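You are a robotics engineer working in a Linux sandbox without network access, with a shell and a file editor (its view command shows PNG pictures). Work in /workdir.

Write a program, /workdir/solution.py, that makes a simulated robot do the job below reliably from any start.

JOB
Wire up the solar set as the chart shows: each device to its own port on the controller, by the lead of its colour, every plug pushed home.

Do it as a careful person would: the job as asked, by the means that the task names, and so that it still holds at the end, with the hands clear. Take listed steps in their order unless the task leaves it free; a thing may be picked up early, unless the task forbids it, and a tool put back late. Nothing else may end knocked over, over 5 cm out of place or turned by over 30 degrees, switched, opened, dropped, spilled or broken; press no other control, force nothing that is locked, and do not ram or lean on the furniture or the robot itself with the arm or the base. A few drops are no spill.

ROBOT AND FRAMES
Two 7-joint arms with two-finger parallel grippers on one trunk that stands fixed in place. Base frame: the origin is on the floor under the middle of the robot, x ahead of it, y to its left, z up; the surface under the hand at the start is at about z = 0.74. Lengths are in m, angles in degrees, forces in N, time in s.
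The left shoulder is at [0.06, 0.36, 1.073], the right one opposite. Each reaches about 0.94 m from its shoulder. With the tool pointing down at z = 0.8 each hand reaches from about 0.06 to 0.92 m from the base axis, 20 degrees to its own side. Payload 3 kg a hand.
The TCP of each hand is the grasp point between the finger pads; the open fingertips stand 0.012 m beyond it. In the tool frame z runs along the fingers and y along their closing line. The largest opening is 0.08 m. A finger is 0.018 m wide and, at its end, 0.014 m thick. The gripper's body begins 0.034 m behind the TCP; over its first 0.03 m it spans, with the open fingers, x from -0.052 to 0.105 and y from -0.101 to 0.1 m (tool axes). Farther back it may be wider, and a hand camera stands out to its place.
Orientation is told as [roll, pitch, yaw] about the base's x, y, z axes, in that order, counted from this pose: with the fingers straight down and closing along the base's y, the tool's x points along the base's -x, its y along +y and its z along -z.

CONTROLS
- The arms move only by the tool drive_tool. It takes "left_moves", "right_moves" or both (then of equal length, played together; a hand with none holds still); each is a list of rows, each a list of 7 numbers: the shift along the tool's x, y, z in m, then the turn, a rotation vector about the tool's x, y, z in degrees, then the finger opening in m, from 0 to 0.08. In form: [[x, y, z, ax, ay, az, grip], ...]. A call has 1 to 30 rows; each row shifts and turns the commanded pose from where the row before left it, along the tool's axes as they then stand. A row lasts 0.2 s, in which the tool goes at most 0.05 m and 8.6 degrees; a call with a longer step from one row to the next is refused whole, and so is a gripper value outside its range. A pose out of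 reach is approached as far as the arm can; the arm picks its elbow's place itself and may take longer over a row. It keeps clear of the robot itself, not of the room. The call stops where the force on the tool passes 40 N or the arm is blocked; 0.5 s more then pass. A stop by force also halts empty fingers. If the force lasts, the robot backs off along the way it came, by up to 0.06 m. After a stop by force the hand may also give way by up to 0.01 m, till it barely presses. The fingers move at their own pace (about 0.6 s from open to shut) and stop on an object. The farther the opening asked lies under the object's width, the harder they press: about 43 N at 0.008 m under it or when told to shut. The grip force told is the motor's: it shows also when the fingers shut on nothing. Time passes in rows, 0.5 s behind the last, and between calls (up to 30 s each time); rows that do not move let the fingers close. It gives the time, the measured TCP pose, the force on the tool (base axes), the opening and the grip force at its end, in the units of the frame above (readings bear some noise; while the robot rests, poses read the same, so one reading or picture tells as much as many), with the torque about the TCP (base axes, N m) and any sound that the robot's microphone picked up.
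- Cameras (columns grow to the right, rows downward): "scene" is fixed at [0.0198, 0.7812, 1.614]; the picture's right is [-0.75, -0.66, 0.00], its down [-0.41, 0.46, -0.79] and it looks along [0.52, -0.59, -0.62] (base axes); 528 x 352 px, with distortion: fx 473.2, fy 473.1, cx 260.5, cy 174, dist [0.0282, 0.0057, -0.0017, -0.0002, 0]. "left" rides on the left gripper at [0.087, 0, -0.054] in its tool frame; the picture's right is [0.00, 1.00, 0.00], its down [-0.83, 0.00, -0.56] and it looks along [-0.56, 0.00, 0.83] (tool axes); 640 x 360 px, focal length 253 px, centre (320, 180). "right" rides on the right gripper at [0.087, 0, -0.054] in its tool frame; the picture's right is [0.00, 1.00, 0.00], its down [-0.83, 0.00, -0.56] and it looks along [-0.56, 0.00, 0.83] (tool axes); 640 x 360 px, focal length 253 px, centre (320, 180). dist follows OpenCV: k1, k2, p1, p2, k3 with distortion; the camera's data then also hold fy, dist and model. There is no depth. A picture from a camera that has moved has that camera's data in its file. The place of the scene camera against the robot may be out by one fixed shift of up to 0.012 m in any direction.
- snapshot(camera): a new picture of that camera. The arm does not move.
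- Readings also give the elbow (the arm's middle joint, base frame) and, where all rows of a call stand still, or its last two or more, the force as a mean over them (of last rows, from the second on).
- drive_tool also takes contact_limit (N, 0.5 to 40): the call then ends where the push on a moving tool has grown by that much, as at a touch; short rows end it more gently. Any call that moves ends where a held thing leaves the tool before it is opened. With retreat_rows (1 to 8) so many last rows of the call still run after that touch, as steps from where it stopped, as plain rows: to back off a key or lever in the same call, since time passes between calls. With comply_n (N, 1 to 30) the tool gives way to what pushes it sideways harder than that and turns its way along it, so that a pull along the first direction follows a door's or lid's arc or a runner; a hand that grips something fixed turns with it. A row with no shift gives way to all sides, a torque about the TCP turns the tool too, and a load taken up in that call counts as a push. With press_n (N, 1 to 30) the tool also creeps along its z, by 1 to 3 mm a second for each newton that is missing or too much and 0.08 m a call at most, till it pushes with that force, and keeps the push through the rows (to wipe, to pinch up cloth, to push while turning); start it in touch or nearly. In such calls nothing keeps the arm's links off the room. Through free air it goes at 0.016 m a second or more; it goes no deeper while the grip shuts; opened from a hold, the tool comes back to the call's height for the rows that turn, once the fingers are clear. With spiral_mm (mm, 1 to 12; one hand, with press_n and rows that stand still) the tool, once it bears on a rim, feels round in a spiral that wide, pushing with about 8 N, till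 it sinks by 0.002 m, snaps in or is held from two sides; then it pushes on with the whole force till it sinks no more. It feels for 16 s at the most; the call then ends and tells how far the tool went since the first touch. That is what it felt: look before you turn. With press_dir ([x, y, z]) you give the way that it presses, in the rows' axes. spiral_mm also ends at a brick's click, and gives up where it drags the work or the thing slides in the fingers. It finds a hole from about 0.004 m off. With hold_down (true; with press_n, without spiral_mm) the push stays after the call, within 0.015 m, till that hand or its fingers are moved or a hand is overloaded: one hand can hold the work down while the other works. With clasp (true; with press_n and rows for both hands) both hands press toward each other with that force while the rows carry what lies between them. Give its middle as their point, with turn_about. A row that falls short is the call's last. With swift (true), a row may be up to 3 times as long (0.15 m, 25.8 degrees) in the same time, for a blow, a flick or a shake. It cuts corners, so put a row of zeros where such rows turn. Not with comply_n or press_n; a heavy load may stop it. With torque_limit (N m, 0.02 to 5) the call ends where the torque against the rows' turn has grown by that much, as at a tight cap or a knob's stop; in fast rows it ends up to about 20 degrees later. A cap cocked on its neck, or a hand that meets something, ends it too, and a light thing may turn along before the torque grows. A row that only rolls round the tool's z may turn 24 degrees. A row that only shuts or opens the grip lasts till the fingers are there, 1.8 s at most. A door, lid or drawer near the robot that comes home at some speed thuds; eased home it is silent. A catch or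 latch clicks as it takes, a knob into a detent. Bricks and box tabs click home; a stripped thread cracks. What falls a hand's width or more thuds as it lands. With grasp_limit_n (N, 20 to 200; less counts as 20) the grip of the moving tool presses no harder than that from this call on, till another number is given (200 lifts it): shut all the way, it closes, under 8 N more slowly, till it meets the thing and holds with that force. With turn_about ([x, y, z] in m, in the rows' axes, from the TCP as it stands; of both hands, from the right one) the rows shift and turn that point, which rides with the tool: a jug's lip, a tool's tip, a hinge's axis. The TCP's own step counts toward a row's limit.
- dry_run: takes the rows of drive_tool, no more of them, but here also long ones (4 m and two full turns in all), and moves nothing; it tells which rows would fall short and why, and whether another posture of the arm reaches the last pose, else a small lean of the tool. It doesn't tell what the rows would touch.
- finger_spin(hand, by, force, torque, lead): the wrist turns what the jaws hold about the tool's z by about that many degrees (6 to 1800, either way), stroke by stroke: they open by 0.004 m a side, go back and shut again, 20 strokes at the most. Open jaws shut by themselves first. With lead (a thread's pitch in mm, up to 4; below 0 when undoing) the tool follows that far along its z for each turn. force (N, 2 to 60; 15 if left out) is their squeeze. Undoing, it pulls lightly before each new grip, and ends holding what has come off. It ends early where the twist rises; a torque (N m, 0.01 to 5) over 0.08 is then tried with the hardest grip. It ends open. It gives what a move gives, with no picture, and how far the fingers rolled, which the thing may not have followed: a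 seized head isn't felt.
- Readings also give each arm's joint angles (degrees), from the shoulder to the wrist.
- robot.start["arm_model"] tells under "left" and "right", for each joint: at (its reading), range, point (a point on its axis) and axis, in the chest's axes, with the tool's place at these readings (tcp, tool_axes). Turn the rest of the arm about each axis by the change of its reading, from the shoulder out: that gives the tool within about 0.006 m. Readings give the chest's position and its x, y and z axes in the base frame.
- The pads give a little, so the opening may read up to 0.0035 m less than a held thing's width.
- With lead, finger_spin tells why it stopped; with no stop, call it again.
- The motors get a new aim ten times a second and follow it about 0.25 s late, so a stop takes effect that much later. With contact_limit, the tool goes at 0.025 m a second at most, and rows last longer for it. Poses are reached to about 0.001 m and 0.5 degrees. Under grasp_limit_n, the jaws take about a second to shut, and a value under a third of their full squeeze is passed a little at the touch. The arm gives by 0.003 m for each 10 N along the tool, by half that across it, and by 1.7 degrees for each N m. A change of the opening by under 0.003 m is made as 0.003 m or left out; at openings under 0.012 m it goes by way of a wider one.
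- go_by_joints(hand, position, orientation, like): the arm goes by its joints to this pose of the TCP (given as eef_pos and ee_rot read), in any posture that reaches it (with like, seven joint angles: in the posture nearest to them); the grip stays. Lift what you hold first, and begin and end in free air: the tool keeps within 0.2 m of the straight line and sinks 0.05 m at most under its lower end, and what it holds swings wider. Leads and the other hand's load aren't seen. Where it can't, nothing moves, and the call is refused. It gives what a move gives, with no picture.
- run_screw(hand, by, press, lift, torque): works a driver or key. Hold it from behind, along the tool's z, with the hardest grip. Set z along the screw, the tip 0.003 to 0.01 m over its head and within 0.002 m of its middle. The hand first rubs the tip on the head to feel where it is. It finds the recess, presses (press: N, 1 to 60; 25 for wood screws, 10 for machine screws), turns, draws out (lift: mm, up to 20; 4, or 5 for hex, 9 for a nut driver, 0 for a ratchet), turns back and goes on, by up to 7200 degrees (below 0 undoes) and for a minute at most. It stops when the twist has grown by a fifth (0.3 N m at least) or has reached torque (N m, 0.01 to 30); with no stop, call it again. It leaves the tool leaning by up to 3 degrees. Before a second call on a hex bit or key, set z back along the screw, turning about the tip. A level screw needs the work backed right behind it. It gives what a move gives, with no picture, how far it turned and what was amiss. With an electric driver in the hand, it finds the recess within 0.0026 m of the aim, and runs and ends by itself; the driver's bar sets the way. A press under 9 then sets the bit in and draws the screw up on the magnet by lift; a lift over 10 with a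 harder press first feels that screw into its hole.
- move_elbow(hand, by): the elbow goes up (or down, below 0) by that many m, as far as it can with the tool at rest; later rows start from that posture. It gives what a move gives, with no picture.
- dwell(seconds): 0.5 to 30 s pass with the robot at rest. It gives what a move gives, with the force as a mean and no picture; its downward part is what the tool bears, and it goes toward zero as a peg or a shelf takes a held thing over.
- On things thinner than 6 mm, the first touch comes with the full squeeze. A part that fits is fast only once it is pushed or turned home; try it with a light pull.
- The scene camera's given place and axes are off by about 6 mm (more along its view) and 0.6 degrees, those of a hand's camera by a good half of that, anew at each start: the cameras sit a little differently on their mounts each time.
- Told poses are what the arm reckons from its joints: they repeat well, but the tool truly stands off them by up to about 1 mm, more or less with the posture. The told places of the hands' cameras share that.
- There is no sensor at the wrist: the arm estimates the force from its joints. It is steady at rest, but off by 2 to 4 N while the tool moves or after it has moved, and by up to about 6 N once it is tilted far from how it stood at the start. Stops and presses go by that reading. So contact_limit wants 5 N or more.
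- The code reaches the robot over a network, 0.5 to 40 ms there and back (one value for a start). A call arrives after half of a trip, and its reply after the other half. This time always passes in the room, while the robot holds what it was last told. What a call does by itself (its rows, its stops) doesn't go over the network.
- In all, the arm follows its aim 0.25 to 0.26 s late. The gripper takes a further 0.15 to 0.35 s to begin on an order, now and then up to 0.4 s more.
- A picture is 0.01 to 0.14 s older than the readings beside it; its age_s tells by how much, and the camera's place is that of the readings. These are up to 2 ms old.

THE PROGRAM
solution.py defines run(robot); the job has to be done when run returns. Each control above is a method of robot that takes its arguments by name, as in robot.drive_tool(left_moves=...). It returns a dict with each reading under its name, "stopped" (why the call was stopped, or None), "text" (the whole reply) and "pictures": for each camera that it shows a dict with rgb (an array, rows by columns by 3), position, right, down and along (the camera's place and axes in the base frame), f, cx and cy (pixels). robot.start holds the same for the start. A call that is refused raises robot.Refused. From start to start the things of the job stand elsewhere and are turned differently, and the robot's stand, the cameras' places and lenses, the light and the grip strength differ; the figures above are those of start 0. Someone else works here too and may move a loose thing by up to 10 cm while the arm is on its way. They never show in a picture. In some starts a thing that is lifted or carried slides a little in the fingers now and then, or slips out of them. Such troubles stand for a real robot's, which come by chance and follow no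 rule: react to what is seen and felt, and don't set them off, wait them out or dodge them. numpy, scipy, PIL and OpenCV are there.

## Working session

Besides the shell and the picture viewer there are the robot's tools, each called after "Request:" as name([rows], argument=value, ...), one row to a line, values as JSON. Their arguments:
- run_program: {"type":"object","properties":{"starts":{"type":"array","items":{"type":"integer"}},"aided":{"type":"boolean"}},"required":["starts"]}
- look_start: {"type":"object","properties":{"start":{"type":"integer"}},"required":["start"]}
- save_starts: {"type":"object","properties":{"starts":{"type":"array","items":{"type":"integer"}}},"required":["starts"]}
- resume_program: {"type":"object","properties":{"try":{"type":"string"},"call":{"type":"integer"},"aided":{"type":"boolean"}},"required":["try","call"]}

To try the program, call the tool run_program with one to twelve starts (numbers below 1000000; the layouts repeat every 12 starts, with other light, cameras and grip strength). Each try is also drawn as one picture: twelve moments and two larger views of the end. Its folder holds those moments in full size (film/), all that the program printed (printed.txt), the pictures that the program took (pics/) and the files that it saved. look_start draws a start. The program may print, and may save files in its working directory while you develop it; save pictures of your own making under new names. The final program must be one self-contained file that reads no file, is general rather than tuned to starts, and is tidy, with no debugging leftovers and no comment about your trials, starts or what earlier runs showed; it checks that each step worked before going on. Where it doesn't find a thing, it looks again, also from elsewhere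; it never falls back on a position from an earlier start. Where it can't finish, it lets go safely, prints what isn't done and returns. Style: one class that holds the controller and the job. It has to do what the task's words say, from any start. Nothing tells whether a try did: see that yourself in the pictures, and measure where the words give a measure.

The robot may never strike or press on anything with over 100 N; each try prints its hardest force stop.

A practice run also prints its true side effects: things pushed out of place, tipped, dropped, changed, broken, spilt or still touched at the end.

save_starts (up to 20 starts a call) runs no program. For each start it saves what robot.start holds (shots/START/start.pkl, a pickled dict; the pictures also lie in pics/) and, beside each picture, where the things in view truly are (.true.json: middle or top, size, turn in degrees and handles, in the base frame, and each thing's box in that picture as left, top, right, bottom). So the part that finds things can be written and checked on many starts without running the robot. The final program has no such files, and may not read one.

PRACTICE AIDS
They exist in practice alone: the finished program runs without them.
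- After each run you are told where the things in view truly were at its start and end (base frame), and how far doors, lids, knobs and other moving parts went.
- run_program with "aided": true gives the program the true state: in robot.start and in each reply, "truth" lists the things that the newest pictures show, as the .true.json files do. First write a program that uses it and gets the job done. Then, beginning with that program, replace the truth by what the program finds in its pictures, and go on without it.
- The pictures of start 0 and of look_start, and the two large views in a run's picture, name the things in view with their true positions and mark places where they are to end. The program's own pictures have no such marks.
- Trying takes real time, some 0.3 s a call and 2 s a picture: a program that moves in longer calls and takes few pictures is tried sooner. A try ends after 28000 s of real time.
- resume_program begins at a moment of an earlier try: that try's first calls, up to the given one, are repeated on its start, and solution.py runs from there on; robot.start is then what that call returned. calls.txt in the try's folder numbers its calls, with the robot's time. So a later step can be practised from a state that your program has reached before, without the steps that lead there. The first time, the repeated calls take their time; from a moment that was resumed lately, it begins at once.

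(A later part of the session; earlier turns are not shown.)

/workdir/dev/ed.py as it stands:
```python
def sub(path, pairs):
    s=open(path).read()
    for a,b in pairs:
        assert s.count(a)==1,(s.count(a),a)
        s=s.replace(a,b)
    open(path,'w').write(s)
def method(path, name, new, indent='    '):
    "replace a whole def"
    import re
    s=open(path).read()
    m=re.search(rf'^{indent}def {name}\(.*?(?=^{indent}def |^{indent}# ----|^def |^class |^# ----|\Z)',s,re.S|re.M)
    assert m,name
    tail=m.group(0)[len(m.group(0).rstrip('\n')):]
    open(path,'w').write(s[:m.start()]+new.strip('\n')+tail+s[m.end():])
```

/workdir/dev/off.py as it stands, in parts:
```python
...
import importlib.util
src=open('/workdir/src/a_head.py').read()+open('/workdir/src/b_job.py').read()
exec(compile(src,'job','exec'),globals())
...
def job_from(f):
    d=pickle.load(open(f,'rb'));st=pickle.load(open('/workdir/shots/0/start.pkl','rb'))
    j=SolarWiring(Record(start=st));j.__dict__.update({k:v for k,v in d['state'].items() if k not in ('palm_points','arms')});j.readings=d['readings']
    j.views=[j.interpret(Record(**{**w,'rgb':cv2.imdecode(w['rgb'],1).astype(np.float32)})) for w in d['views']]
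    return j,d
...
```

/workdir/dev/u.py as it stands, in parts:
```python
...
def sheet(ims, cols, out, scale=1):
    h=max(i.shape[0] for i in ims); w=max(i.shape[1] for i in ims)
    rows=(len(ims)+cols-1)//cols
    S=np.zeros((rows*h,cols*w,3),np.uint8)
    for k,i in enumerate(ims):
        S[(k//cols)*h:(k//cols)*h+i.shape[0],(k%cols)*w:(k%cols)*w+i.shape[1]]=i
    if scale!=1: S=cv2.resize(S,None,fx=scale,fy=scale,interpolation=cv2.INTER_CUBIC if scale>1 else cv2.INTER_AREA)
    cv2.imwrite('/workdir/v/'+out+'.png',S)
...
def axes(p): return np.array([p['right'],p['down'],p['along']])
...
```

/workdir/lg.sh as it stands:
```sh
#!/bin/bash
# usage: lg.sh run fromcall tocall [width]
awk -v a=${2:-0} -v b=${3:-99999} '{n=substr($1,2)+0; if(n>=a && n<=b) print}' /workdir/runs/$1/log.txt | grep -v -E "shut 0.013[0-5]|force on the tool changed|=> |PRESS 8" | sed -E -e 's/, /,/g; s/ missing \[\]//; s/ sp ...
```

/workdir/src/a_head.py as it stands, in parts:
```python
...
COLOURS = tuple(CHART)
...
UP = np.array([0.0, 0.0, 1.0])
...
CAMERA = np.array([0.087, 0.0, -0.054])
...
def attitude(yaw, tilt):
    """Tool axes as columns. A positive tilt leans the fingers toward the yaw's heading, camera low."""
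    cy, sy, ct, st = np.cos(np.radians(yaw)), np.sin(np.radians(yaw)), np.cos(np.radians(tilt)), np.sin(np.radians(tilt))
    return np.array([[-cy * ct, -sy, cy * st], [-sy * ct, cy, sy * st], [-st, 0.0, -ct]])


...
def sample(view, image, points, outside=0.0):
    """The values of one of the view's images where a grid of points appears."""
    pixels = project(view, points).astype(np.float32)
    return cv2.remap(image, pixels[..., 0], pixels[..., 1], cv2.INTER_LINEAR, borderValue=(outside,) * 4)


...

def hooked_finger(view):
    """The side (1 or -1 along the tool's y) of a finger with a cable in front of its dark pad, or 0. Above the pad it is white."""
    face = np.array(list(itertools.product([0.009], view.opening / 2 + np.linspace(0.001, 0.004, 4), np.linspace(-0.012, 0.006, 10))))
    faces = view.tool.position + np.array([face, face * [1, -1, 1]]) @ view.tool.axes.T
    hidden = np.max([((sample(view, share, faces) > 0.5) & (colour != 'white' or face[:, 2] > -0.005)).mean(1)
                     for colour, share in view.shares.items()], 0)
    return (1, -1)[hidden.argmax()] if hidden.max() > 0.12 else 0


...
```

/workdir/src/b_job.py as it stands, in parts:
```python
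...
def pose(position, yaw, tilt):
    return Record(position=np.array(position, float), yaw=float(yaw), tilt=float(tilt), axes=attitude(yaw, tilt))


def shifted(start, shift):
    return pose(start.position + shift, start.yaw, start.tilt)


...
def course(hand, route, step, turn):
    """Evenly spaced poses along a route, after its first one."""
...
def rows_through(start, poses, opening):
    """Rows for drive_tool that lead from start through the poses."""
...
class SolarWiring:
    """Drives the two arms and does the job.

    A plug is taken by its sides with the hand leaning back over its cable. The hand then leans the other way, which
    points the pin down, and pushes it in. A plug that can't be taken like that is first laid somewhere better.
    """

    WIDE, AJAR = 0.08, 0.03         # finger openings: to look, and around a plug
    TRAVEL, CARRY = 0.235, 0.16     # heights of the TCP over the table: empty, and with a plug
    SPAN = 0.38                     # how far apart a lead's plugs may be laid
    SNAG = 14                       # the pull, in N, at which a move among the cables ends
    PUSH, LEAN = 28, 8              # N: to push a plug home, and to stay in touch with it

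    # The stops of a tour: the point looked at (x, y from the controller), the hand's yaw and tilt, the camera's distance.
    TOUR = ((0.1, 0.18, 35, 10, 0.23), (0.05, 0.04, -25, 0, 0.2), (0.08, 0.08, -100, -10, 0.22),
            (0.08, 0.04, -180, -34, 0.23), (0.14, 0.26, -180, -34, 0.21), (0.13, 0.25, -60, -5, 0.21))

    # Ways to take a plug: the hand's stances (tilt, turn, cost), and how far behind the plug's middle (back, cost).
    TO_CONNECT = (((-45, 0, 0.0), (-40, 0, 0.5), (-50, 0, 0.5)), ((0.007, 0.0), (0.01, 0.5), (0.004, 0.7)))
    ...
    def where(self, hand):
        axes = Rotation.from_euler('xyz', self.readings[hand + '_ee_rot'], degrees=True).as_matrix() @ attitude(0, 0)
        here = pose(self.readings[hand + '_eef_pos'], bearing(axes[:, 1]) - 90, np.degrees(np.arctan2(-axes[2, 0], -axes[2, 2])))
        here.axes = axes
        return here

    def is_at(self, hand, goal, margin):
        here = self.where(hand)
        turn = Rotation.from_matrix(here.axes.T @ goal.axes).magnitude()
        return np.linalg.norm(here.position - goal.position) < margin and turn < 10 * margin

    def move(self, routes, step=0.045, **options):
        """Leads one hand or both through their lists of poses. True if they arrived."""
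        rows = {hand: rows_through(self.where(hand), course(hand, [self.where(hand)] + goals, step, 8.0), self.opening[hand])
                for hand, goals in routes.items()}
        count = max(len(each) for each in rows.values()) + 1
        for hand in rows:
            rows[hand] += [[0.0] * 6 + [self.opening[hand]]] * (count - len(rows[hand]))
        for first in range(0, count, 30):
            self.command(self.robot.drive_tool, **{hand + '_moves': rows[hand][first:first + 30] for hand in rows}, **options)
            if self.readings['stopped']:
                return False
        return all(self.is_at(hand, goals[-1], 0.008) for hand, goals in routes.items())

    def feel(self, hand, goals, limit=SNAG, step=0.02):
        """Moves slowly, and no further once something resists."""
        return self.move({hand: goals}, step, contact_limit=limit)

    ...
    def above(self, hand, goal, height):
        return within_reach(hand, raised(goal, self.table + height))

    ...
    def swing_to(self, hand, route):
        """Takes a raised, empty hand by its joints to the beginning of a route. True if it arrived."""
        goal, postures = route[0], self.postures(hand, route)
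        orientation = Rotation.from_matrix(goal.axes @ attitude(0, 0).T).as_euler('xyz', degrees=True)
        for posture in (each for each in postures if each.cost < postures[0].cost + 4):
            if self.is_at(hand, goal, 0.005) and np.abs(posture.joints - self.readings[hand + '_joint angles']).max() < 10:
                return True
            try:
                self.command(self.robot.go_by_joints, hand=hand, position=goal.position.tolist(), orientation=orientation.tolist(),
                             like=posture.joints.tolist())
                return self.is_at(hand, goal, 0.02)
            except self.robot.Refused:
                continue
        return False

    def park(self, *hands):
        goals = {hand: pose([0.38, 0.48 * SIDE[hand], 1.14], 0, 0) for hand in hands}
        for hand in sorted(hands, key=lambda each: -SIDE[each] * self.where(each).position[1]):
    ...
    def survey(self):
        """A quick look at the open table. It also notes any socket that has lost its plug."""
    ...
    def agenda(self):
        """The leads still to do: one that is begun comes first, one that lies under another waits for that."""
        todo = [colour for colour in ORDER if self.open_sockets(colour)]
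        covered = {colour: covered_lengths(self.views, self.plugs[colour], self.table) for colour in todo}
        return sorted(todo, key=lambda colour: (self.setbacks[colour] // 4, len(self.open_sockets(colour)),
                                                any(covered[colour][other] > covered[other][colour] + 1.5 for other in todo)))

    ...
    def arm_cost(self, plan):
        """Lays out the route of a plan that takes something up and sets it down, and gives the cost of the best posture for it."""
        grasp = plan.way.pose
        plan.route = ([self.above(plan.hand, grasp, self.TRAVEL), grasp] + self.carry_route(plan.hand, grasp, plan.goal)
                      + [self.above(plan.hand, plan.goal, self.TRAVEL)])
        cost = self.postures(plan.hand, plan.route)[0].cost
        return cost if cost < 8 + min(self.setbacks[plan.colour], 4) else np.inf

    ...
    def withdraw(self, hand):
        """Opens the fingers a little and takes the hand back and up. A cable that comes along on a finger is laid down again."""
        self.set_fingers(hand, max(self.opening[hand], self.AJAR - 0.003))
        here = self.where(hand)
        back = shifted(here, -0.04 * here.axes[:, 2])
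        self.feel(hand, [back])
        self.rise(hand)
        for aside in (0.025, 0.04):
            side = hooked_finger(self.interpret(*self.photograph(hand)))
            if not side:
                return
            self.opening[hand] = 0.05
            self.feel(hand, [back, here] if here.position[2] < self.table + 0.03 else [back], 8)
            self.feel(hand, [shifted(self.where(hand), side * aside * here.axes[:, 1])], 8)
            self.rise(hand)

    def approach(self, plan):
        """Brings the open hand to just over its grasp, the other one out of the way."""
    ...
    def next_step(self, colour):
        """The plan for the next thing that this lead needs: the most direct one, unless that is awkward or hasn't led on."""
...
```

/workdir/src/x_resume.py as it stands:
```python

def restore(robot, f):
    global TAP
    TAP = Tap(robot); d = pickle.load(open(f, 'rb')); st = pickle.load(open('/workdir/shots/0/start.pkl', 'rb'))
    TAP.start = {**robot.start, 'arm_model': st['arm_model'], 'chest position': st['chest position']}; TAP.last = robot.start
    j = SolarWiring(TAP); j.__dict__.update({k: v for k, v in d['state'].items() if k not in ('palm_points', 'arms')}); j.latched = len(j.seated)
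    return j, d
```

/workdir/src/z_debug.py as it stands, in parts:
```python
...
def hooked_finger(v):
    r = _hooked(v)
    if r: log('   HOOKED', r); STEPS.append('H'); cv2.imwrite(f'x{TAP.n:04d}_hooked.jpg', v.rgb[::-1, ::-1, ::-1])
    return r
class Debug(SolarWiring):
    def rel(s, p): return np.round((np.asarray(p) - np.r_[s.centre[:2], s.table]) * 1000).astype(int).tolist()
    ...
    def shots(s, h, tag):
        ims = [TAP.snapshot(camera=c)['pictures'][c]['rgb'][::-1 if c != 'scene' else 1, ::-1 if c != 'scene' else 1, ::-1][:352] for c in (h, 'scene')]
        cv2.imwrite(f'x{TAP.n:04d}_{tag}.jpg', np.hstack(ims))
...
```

View /workdir/v/a.png

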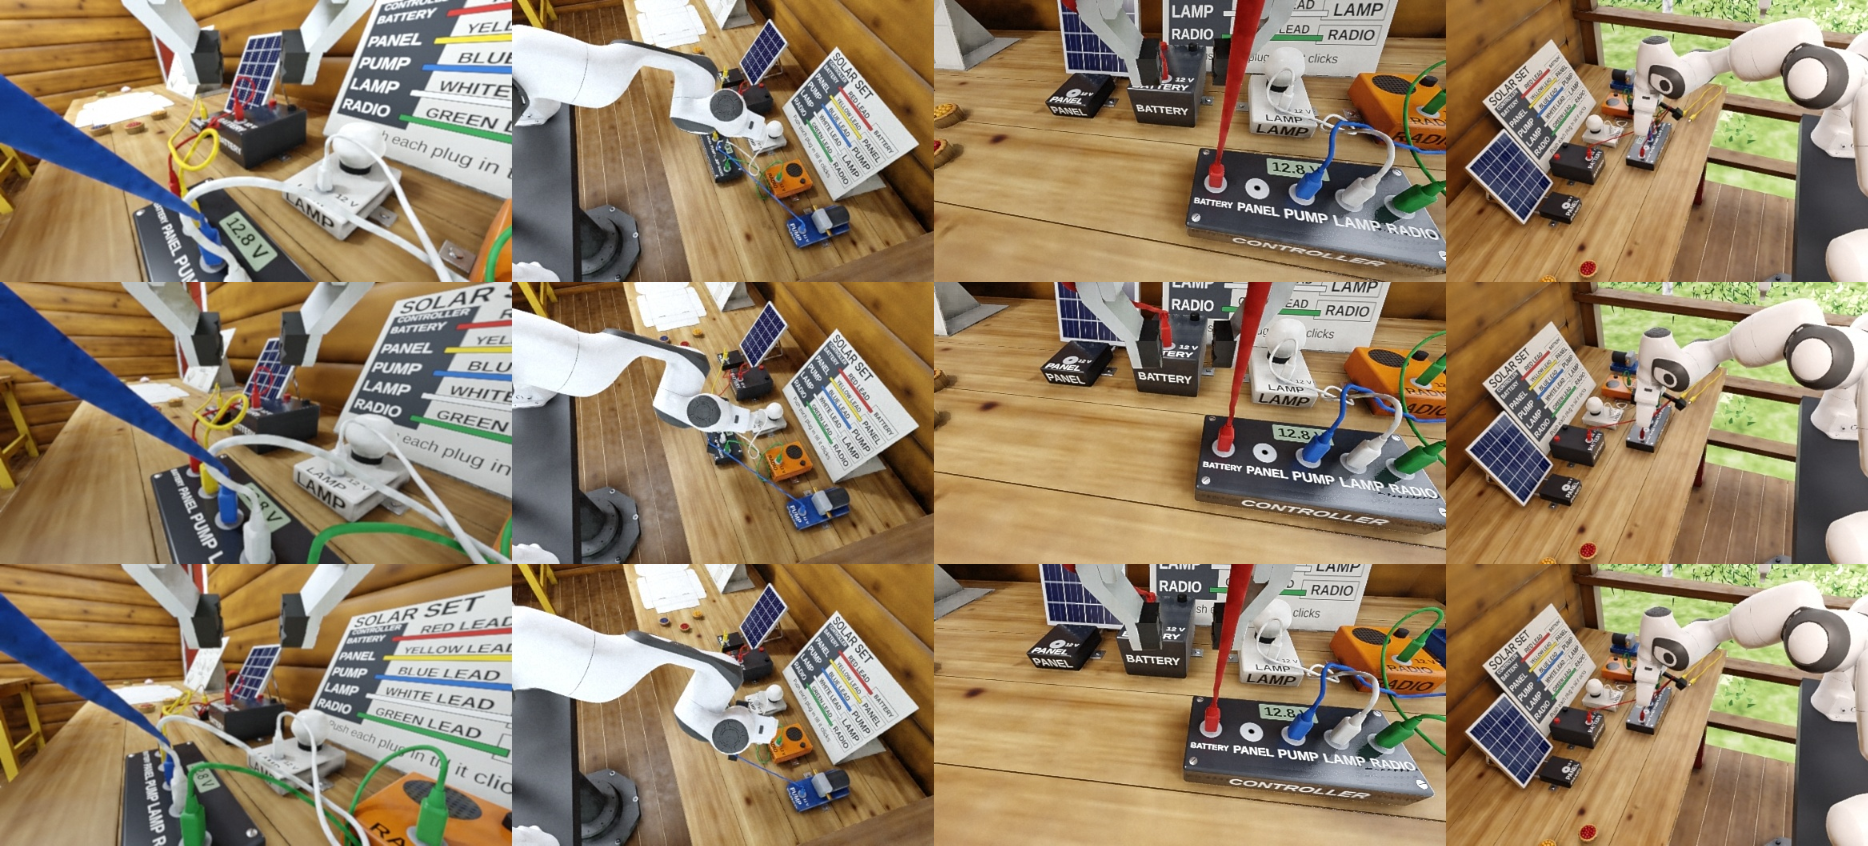

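```bash
cd /workdir && ls runs/023_start37/k06* runs/023_start46/k09*; sed -n 948,957p runs/023_start46/calls.txt | tr '\n' ';'; cat > /tmp/exp.py <<'E'

def run(robot):
    j,d=restore(robot,'/workdir/runs/023_start37/k0639_tour.pkl')
    h='right'; j.opening[h]=0.027; j.opening['left']=0.08
    def say(tag):
        w=j.where(h); print(tag,j.rel(w.position),round(w.yaw),round(w.tilt),j.readings[h+'_wrist_force'],j.readings[h+'_moment'],str(j.readings['stopped'])[:60],np.round(j.readings[h+'_joint angles']).astype(int).tolist()); j.shots(h,tag)
    say('a')
    for z in (0.27,0.3,0.33,0.36,0.39):
        ok=SolarWiring.__mro__[1].feel(j,h,[j.above(h,j.where(h),z)],10); say(f'z{z}')
        if not ok: break
E
cat src/a_head.py src/b_job.py src/z_debug.py src/x_resume.py /tmp/exp.py > solution.py; python3 -m py_compile solution.py
```

```text
runs/023_start37/k0639_tour.pkl
runs/023_start37/k0650_held.pkl
runs/023_start46/k0903_held.pkl
runs/023_start46/k0928_survey.pkl
runs/023_start46/k0940_held.pkl
runs/023_start46/k0992_survey.pkl
948 2034.5 s drive_tool;949 2035.5 s drive_tool;950 2039.7 s drive_tool;951 2041.2 s drive_tool;952 2043.5 s drive_tool;953 2048.8 s drive_tool;954 2049.8 s dwell;955 2049.8 s snapshot;956 2051.5 s go_by_joints;957 2052.7 s drive_tool;
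```

Request:
resume_program(try="023_start37", call=663)

```text
start 37: the program ran to its end; ended at 1586 s after 5 calls; force stops 0; side effects: blue lead is still touched; picture: runs/024_start37/film.png
truly, at the start (base frame, m): red lead middle [0.681, 0.286, 0.743]; red plug middle [0.623, 0.148, 0.747], turned 91.0 degrees; red plug middle [0.665, 0.137, 0.747], turned 76.0 degrees; yellow lead middle [0.584, -0.29, 0.744]; yellow plug middle [0.541, -0.148, 0.747], turned 99.0 degrees; yellow plug middle [0.585, -0.142, 0.747], turned 114.0 degrees; blue lead middle [0.747, 0.261, 0.743]; blue plug middle [0.717, 0.114, 0.747], turned 73.0 degrees; blue plug middle [0.761, 0.111, 0.747], turned 62.0 degrees; white lead middle [0.574, -0.392, 0.743]; white plug middle [0.556, -0.243, 0.747], turned 86.0 degrees; white plug middle [0.6, -0.244, 0.747], turned 93.0 degrees; green lead middle [0.559, 0.198, 0.743]; green plug middle [0.524, 0.053, 0.747], turned 83.0 degrees; green plug middle [0.568, 0.049, 0.747], turned 88.0 degrees; lingonberry tartlet middle [0.675, 0.43, 0.752], turned -43.0 degrees
truly, at the end (base frame, m): red lead middle [0.78, 0.098, 0.828]; red plug middle [0.675, 0.008, 0.792], turned 176.0 degrees; red plug middle [0.82, 0.1, 0.826], turned -111.0 degrees; yellow lead middle [0.727, 0.079, 0.84]; yellow plug middle [0.675, -0.036, 0.792], turned -2.0 degrees; yellow plug middle [0.82, 0.27, 0.788], turned 138.0 degrees; blue lead middle [0.752, -0.248, 0.899]; blue plug middle [0.676, -0.081, 0.793], turned 147.0 degrees; blue plug middle [0.819, -0.429, 0.783], turned 140.0 degrees; white lead middle [0.771, -0.156, 0.829]; white plug middle [0.82, -0.08, 0.784], turned 65.0 degrees; white plug middle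 [0.675, -0.124, 0.792], turned -1.0 degrees; green lead middle [0.769, -0.233, 0.797]; green plug middle [0.675, -0.168, 0.792], turned 142.0 degrees; green plug middle [0.82, -0.26, 0.798], turned 20.0 degrees; wiring chart middle [1.073, -0.166, 0.873], turned -92.0 degrees
a [127, -40, 234] 65 53 [-2.3, 1.3, -4.0] [0.43, -0.43, -0.15] None [22, 38, -12, 88, 78, 46, -105]
z0.27 [127, -39, 264] 65 55 [-3.0, 1.8, -7.7] [0.75, -0.51, -0.26] stopped in row 3 (right hand): the force on the tool changed [21, 35, -11, 88, 79, 46, -105]
```

```bash
cd /workdir && cat > /tmp/exp.py <<'E'

def run(robot):
    j,d=restore(robot,'/workdir/runs/023_start37/k0639_tour.pkl')
    h='right'; j.opening[h]=0.027; j.opening['left']=0.08
    def say(tag):
        w=j.where(h); print(tag,j.rel(w.position),round(w.yaw),round(w.tilt),j.readings[h+'_wrist_force'],j.readings[h+'_moment'],str(j.readings['stopped'])[:30],np.round(j.readings[h+'_joint angles']).astype(int).tolist()); j.shots('left',tag)
    g=pose(np.array([0.6,-0.13,0.96])-attitude(-25,45)@CAMERA,-25,45)
    j.swing_to('left',[shifted(g,[-0.05,0.05,0.05])]); j.move({'left':[g]})
    say('a')
    F=lambda goal: SolarWiring.__mro__[1].feel(j,h,[goal],10)
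    w=j.where(h)
    F(pose(w.position,w.yaw,75)); say('t75')
    for z in (0.27,0.3,0.33,0.36,0.39):
        ok=F(j.above(h,j.where(h),z)); say(f'z{z}')
        if not ok: break
E
cat src/a_head.py src/b_job.py src/z_debug.py src/x_resume.py /tmp/exp.py > solution.py; python3 -m py_compile solution.py
```

```text
(no output)
```

Request:
resume_program(try="023_start37", call=663)

```text
start 37: the program ran to its end; ended at 1599 s after 22 calls; force stops 1, the hardest at 40 N; side effects: none; picture: runs/025_start37/film.png
truly, at the start (base frame, m): red lead middle [0.681, 0.286, 0.743]; red plug middle [0.623, 0.148, 0.747], turned 91.0 degrees; red plug middle [0.665, 0.137, 0.747], turned 76.0 degrees; yellow lead middle [0.584, -0.29, 0.744]; yellow plug middle [0.541, -0.148, 0.747], turned 99.0 degrees; yellow plug middle [0.585, -0.142, 0.747], turned 114.0 degrees; blue lead middle [0.747, 0.261, 0.743]; blue plug middle [0.717, 0.114, 0.747], turned 73.0 degrees; blue plug middle [0.761, 0.111, 0.747], turned 62.0 degrees; white lead middle [0.574, -0.392, 0.743]; white plug middle [0.556, -0.243, 0.747], turned 86.0 degrees; white plug middle [0.6, -0.244, 0.747], turned 93.0 degrees; green lead middle [0.559, 0.198, 0.743]; green plug middle [0.524, 0.053, 0.747], turned 83.0 degrees; green plug middle [0.568, 0.049, 0.747], turned 88.0 degrees; lingonberry tartlet middle [0.675, 0.43, 0.752], turned -43.0 degrees
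truly, at the end (base frame, m): yellow lead middle [0.727, 0.079, 0.84]; blue lead middle [0.786, -0.243, 0.819]; blue plug middle [0.676, -0.08, 0.793], turned 147.0 degrees; blue plug middle [0.82, -0.43, 0.782], turned 140.0 degrees; white lead middle [0.788, -0.166, 0.812]; white plug middle [0.82, -0.08, 0.784], turned 65.0 degrees; white plug middle [0.675, -0.124, 0.792], turned -1.0 degrees; green lead middle [0.769, -0.233, 0.798]; green plug middle [0.675, -0.168, 0.792], turned 142.0 degrees; green plug middle [0.82, -0.26, 0.798], turned 20.0 degrees; wiring chart middle [1.073, -0.166, 0.873], turned -92.0 degrees
a [128, -42, 234] 65 53 [-0.7, 1.7, -1.0] [0.19, -0.07, -0.17] stopped in row 3 (right hand): [22, 38, -12, 88, 78, 46, -106]
t75 [128, -42, 234] 65 75 [-4.0, 3.6, -1.9] [0.23, -0.31, -0.26] None [12, 39, -3, 91, 102, 55, -128]
z0.27 [128, -42, 269] 65 75 [-3.1, 3.0, -1.7] [0.26, -0.28, -0.33] None [12, 36, -3, 91, 100, 54, -125]
z0.3 [128, -42, 300] 65 75 [-3.1, 2.0, -2.3] [0.32, -0.3, -0.32] None [12, 33, -3, 92, 98, 54, -122]
z0.33 [128, -42, 330] 65 75 [-2.6, 1.6, -2.1] [0.31, -0.29, -0.3] None [12, 31, -4, 91, 96, 54, -119]
z0.36 [128, -42, 360] 65 75 [-2.8, 3.0, -2.4] [0.34, -0.26, -0.35] None [13, 29, -4, 91, 94, 54, -116]
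z0.39 [127, -42, 389] 65 75 [-2.6, 2.2, -2.6] [0.33, -0.24, -0.31] None [13, 27, -4, 90, 92, 53, -112]
```

```bash
cd /workdir/dev && cat > xs.py <<'E'
import cv2,glob,sys
from u import sheet
fs=sorted(glob.glob(sorted(glob.glob('/workdir/runs/*'))[-1]+'/x*.jpg'))
if len(sys.argv)>2: fs=[fs[int(i)] for i in sys.argv[2:]]
sheet([cv2.imread(f)[:,:int(sys.argv[1])] for f in fs[:9]],1920//int(sys.argv[1]),'a')
E
python3 xs.py 640
```

```text
(no output)
```

View /workdir/v/a.png

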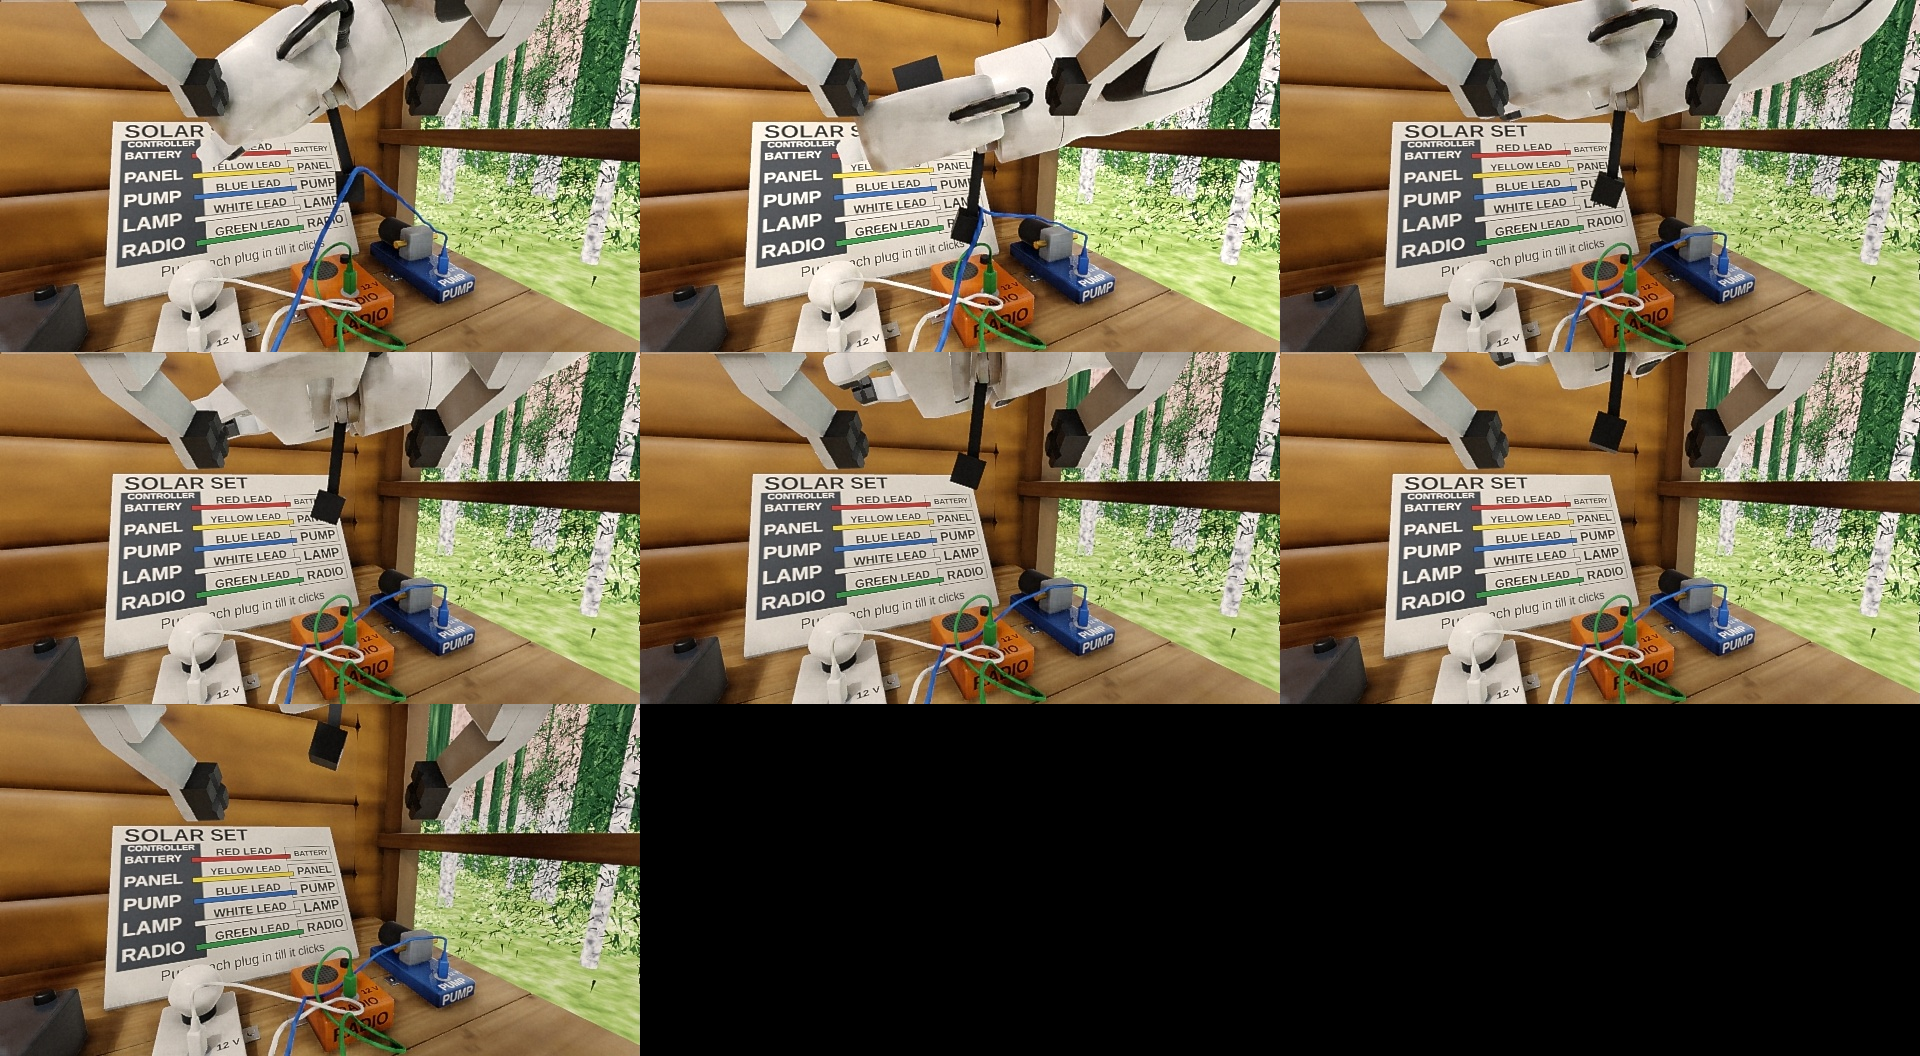

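```bash
cd /workdir && grep -H -E "move failed.*, 235\]|swing failed|heard: pop" runs/01[0-8]_*/log.txt runs/023_*/log.txt | grep -v -E "023_start(37|46)" | sed -E 's/runs.//; s/.log.txt//; s/, /,/g; s/    */ /; s/ q \[.*//' | cut -c1-150 | head -40; grep -H -B3 HOOKED runs/023_*/log.txt | sed -E 's/runs.//; s/.log.txt//; s/, /,/g; s/    */ /' | cut -c1-130; cat runs/025_start37/calls.txt | sed -n 1,12p | tr '\n' ';'; cd dev; python3 - <<'E'
import cv2,glob
from u import sheet
sheet([cv2.imread(f) for f in sorted(glob.glob('/workdir/runs/023_*/x*hooked.jpg'))],3,'a')
E
```

```text
017_start6:[5 244s] drive_tool {} STOP None ['heard: pop']
018_start27:[375 914s] move failed left off [127.0,-212.3,-128.4] -276 0 goal [-107,295,235] 267 F [-2.1,-0.8,-4.2]
018_start27:[381 917s] drive_tool {'contact_limit': 14} STOP None ['heard: pop']
018_start33:[348 817s] move failed right off [-0.4,0.1,-170.5] 0 0 goal [125,-357,235] 30 F [-0.4,-2.5,-1.4]
018_start33:[354 819s] move failed right off [0.4,0.1,-168.9] 0 0 goal [121,-355,235] 31 F [-0.7,-2.3,-1.5]
018_start35:[385 993s] move failed right off [0.2,-0.1,-184.7] 0 0 goal [-94,-281,235] -106 F [-3.3,1.2,-0.1]
023_start41-[206 477s] touches [-1.6,-1.4] 15s
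023_start41-[208 482s] SPIRAL 3.7s depth 9.9 went [' [-0.0008,-0.0026,-0.0096]'] : snap F [-8.4,1.9,3.5] rot [0.3,-2.1,-1.1]  it s
023_start41-[208 482s] insert True depth 9.9 off [-0.9,-2.8,-11.5] 20s F [-8.4,1.9,3.5]
023_start41:[213 494s] HOOKED 1
--
023_start41-[388 922s] touches [-0.6,-0.5] 15s
023_start41-[390 929s] SPIRAL 5.8s depth 9.9 went [' [-0.0016,-0.0026,-0.0098]'] : snap F [-7.5,1.2,4.3] rot [0.4,-2.8,-0.3]  it s
023_start41-[390 929s] insert True depth 9.9 off [0.2,-3.3,-10.5] 22s F [-7.5,1.2,4.3]
023_start41:[395 942s] HOOKED 1
023_start41:[400 959s] HOOKED 1
--
023_start44-[84 149s] touches [-2.7,-2.7] 16s
023_start44-[86 155s] SPIRAL 4.7s depth 9.6 went [' [-0.0004,-0.0019,-0.0096]'] : snap F [1.0,-0.9,0.7] rot [0.0,-2.1,-0.7]  it sa
023_start44-[86 155s] insert True depth 9.6 off [0.2,-1.3,-12.3] 22s F [1.0,-0.9,0.7]
023_start44:[91 166s] HOOKED 1
023_start44:[96 183s] HOOKED 1
--
023_start44-[659 1484s] touches [-0.7,-0.4] 15s
023_start44-[661 1489s] SPIRAL 3.8s depth 9.5 went [' [-0.0006,-0.0002,-0.0059]'] : snap F [-0.7,-0.4,3.2] rot [0.6,-1.1,-1.1]  it
023_start44-[661 1489s] insert True depth 9.5 off [0.1,-1.4,-10.2] 20s F [-0.7,-0.4,3.2]
023_start44:[666 1501s] HOOKED 1
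1 3.6 s go_by_joints;2 5.3 s go_by_joints;3 8.3 s go_by_joints;4 11.2 s go_by_joints;5 12.2 s drive_tool;6 13.2 s dwell;7 13.2 s snapshot;8 13.2 s snapshot;9 15.9 s drive_tool;10 16.9 s dwell;11 16.9 s snapshot;12 17.0 s snapshot;
```

View /workdir/v/a.png

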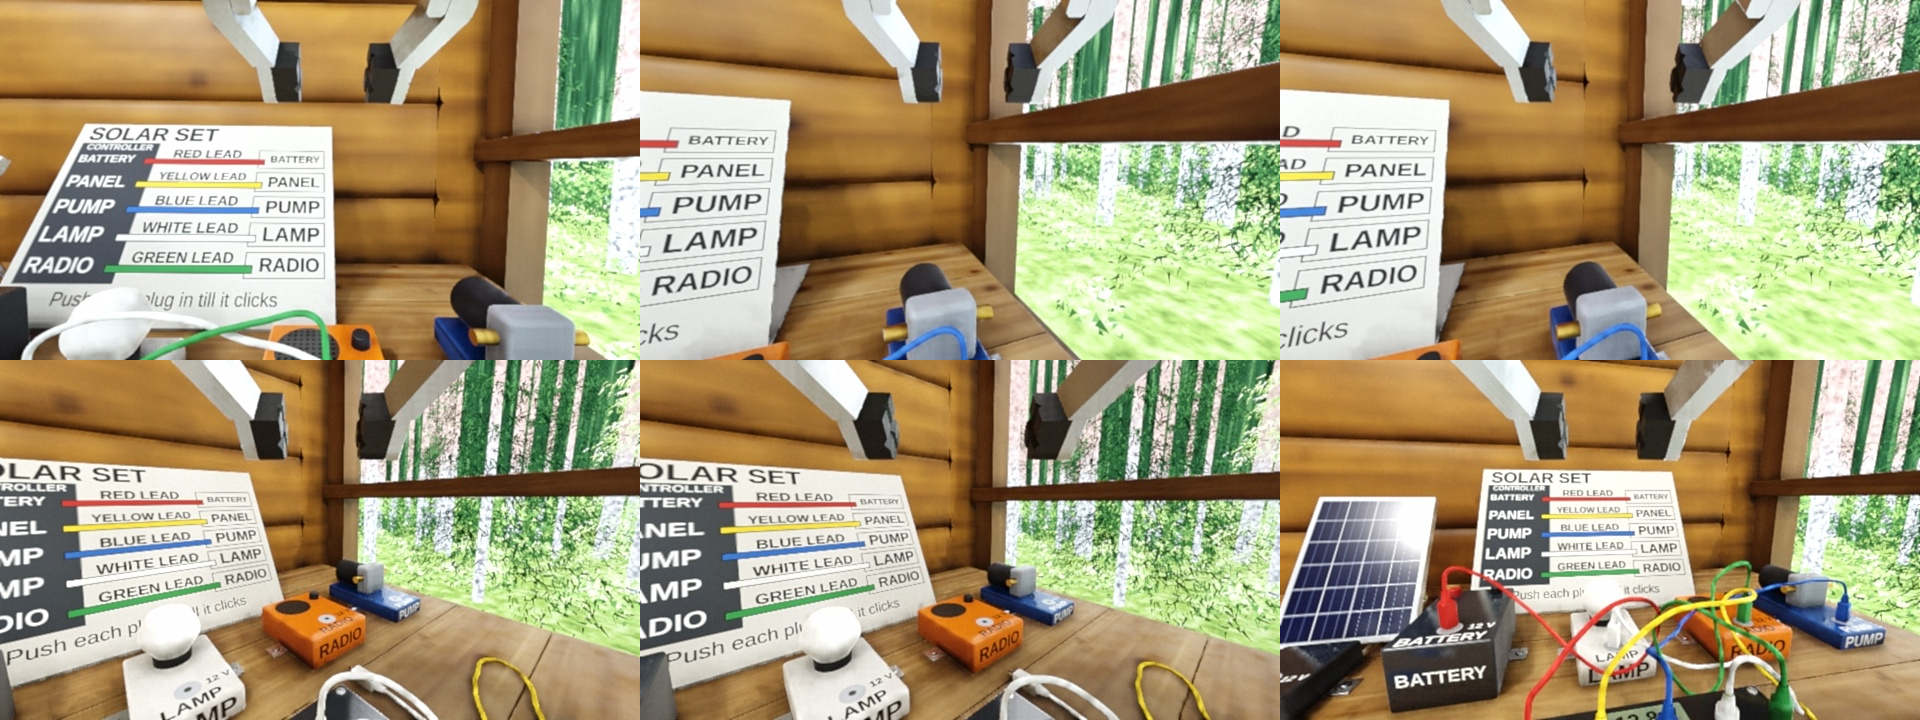

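```bash
cd /workdir && ./lg.sh 018_start33 335 372; ./lg.sh 018_start35 376 400; ./lg.sh 018_start27 360 392; ls runs/018_start3[35]/x* runs/018_start27/x*; cd dev; python3 - <<'E'
import cv2,glob
from u import sheet
fs=[sorted(glob.glob(f'/workdir/runs/{r}/x{p}*snag.jpg')) for r,p in (('018_start33','03'),('018_start35','03'),('018_start27','03'))]
sheet([cv2.resize(cv2.imread(f),None,fx=0.8,fy=0.8) for g in fs for f in g[:2]],2,'a')
E
```

```text
336 {'cl': 10} STOP stopped in row 8 (right hand): the arm was blocked (hand on something outside)
336 move failed right off [-1.1,2.8,1.1] 0 0 goal [148,-363,56] 30 F [-1.5,-2.6,-0.9]
339 {'cl': 8} STOP stopped in row 2 (right hand): the arm was blocked
339 move failed right off [0.1,1.0,1.1] 0 0 goal [146,-360,58] 30 F [-1.6,-3.2,-1.1]
341 touches [1.9,2.1] 12s
343 SPIRAL 6.9s depth 9.5 : snap F [-4.3,-0.4,4.2] 
343 insert True depth 9.5 off [-1.6,1.8,-7.6] 56s F [-4.3,-0.4,4.2]
345 {'cl': 14} STOP stopped in row 2 (right hand): the arm was blocked
345 move failed right off [13.8,11.8,-17.1] 0 0 goal [111,-369,73] 30 F [-0.6,-2.6,-0.9]
348 {'cl': 14} STOP stopped in row 1 (right hand): the arm was blocked
348 move failed right off [-0.4,0.1,-170.5] 0 0 goal [125,-357,235] 30 F [-0.4,-2.5,-1.4]
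351 {'cl': 14} STOP stopped in row 1 (right hand): the arm was blocked
351 move failed right off [39.4,26.7,15.0] 0 0 goal [81,-382,50] 30 F [-0.4,-2.3,-0.9]
354 {'cl': 14} STOP stopped in row 1 (right hand): the arm was blocked
354 move failed right off [0.4,0.1,-168.9] 0 0 goal [121,-355,235] 31 F [-0.7,-2.3,-1.5]
368 SURVEY r[-66,183,7]@-97 r[-23,177,7]@-98 y[-64,-200,7]@120 y[-103,-222,7]@120
368 CONNECT ('red','port') left [-66,183,7] style (-45,0,0.01,0.003) 0.03 gcost 0.8 cost 2.7 yaw 83->-5
382 {'cl': 14} STOP stopped in row 3 (right hand): the arm was blocked (hand on something outside)
382 move failed right off [-2.6,12.2,-5.7] 1 0 goal [-91,-293,51] -107 F [0.5,-1.4,0.1]
385 {'cl': 14} STOP stopped in row 1 (right hand): the arm was blocked
385 move failed right off [0.2,-0.1,-184.7] 0 0 goal [-94,-281,235] -106 F [-3.3,1.2,-0.1]
399 SURVEY r[-49,168,7]@-63 r[-9,188,7]@-63 y[-109,-123,7]@58 y[-141,-101,7]@56 b[-70,-184,7]@-52
399 TRANSFER blue right [-70,-184,7] style (-45,165,-0.006,0.003) to [-105,-255,7] @-112 gcost 4.8 cost 7.9
367 SURVEY r[-27,132,7]@170 y[-116,-129,7]@94 y[-160,-132,7]@95
367 TRANSFER red left [-27,132,7] style cable 0.239 to [-105,345,7] @87 gcost 5.1 cost 9.7
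374 shut 0.0023 41.0
375 move failed left off [127.0,-212.3,-128.4] -276 0 goal [-107,295,235] 267 F [-2.1,-0.8,-4.2]
378 move failed left off [-1.0,0.6,-50.4] -360 0 goal [20,83,160] 351 F [-1.6,0.5,-4.6]
381 {'cl': 14} STOP None ['heard: pop']
runs/018_start27/x0377_snag.jpg
runs/018_start27/x0380_snag.jpg
runs/018_start33/x0308_snag.jpg
runs/018_start33/x0314_snag.jpg
runs/018_start33/x0318_snag.jpg
runs/018_start33/x0324_snag.jpg
runs/018_start33/x0332_snag.jpg
runs/018_start33/x0338_snag.jpg
runs/018_start33/x0347_snag.jpg
runs/018_start33/x0350_snag.jpg
runs/018_start33/x0353_snag.jpg
runs/018_start33/x0356_snag.jpg
runs/018_start35/x0163_snag.jpg
runs/018_start35/x0327_snag.jpg
runs/018_start35/x0384_snag.jpg
runs/018_start35/x0387_snag.jpg
runs/018_start35/x0440_snag.jpg
```

View /workdir/v/a.png

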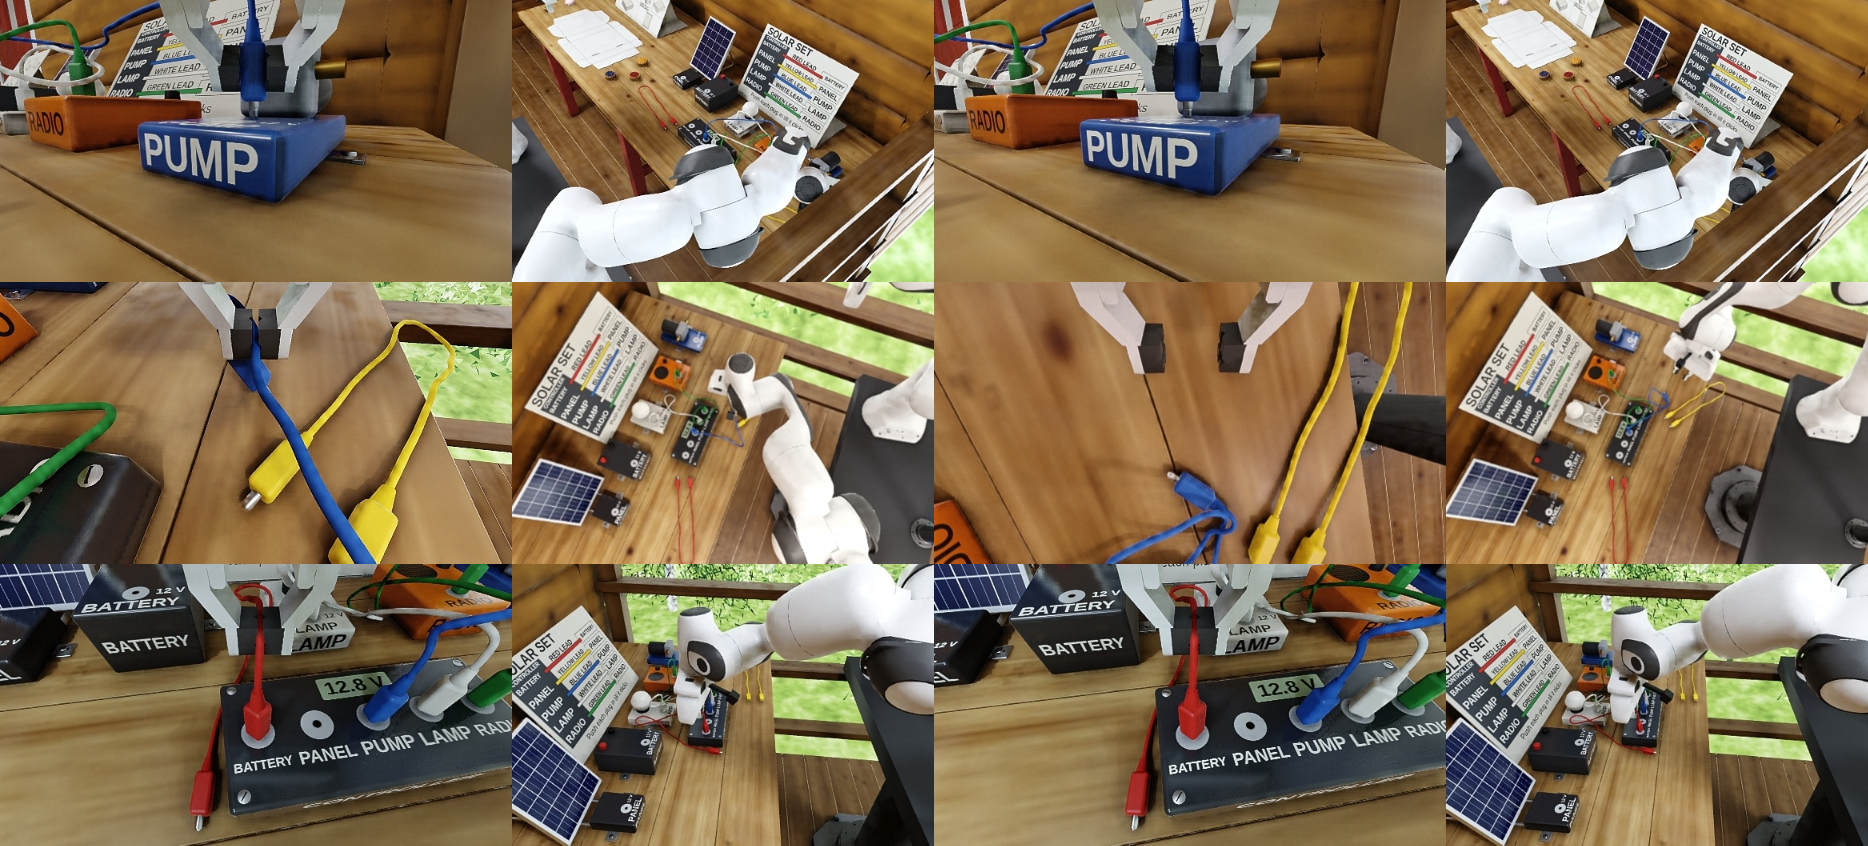

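```bash
cd /workdir && cp -r src src_v3 && cd dev && export OMP_NUM_THREADS=1 OPENBLAS_NUM_THREADS=1 && python3 - <<'E'
from ed import *
B='/workdir/src/b_job.py'
method(B,'rise','''
    def rise(self, hand, height=TRAVEL):
        """Takes an empty hand slowly up. Held back low down, it steps back; higher up, it tips to let a cable slide off."""
        yaw = self.where(hand).yaw
        for aside, turn, tilt in ((0.0, 0, 78), (0.04, 0, 0), (-0.08, 40, 78), (0.0, -40, 78), (0.04, 0, 0)):
            if self.where(hand).position[2] > self.table + height - 0.02:
                return
            self.feel(hand, [self.above(hand, self.where(hand), height)], 11)
            if not self.readings['stopped']:
                return
            slack = shifted(self.where(hand), -0.015 * UP)
            if slack.position[2] < self.table + self.CARRY - 0.02:
                self.feel(hand, [shifted(slack, attitude(yaw, 0) @ [0.05, aside, 0.0])])
            else:
                self.feel(hand, [slack, pose(slack.position, yaw + turn, tilt)], step=0.008)
''')
sub(B,[
("""    TRAVEL, CARRY = 0.235, 0.16     # heights of the TCP over the table: empty, and with a plug
""","""    TRAVEL, CARRY = 0.235, 0.16     # heights of the TCP over the table: empty, and with a plug
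    CLEAR = 0.36                    # the height by which a plugged-in lead that is caught on the hand has come taut
"""),
("""        rows = {hand: rows_through(self.where(hand), course(hand, [self.where(hand)] + goals, step, 8.0), self.opening[hand])
                for hand, goals in routes.items()}
""","""        rows = {hand: rows_through(self.where(hand), course(hand, [self.where(hand)] + goals, step, min(400 * step, 8)), self.opening[hand])
                for hand, goals in routes.items()}
"""),
("""                return self.is_at(hand, goal, 0.02)
            except self.robot.Refused:
                continue
""","""            except self.robot.Refused:
                continue
            if self.readings['stopped']:
                self.rise(hand, self.CLEAR)
            return self.is_at(hand, goal, 0.02)
"""),
("""            if not side:
                return
            self.opening[hand] = 0.05
""","""            if not side:
                break
            self.opening[hand] = 0.05
"""),
("""            self.feel(hand, [shifted(self.where(hand), side * aside * here.axes[:, 1])], 8)
            self.rise(hand)
""","""            self.feel(hand, [shifted(self.where(hand), side * aside * here.axes[:, 1])], 8)
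            self.rise(hand)
        self.rise(hand, self.CLEAR)
"""),
("""                      + [self.above(plan.hand, plan.goal, self.TRAVEL)])""","""                      + [self.above(plan.hand, plan.goal, self.CLEAR)])"""),
])
method('/workdir/src/a_head.py','hooked_finger','''
def hooked_finger(view):
    """The side (1 or -1 along the tool's y) of a finger with a coloured cable in front of its pad, or 0."""
    face = np.array(list(itertools.product([0.009], view.opening / 2 + np.linspace(0.001, 0.004, 4), np.linspace(-0.012, 0.006, 10))))
    faces = view.tool.position + np.array([face, face * [1, -1, 1]]) @ view.tool.axes.T
    hidden = np.max([(sample(view, view.shares[colour], faces) > 0.5).mean(1) for colour in COLOURS if colour != 'white'], 0)
    return (1, -1)[hidden.argmax()] if hidden.max() > 0.12 else 0
''',indent='')
sub('/workdir/src/z_debug.py',[("v.rgb[::-1, ::-1, ::-1])","v.rgb[::-1, ::-1, ::-1].astype(np.uint8))")])
E
cat > c1.py <<'E'
from off import *
from multiprocessing import Pool
def one(f):
    j,d=job_from(f);todo=j.agenda()
    if not todo: return None
    out=[]
    for h in (0.235,0.36):
        j.CLEAR=h;p=j.next_step(todo[0]);out.append((p.cost,p.action.__name__[0],p.hand[0],round(p.goal.yaw)) if p else (99,))
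    return f[14:],out
if __name__=='__main__':
    fs=sorted(glob.glob('/workdir/runs/023_start3[6-9]/k*survey.pkl')+glob.glob('/workdir/runs/023_start4[024]/k*survey.pkl'))
    with Pool(2) as p: R=[r for r in p.map(one,fs,4) if r]
    dd=np.array([o[1][0]-o[0][0] for f,o in R]);print(len(R),np.percentile(dd,[50,75,90,95,100]))
    for f,o in R:
        if o[1][0]-o[0][0]>0.8: print(f,[(round(x[0],1),)+x[1:] for x in o])
E
time python3 c1.py
```

```text
Still running in the background as job /tmp/bash_jobs.1000/6b979a2664d3 (pid 6882).
```

```bash
cat /tmp/bash_jobs.1000/6b979a2664d3/stdout /tmp/bash_jobs.1000/6b979a2664d3/stderr
```

```text
103 [0.     0.     0.002  0.0184 1.5858]
023_start40/k0264_survey.pkl [(np.float64(12.4), 'd', 'l', -30), (np.float64(14.0), 't', 'r', 73)]

real	9m58.783s
user	19m32.974s
sys	0m5.038s
```

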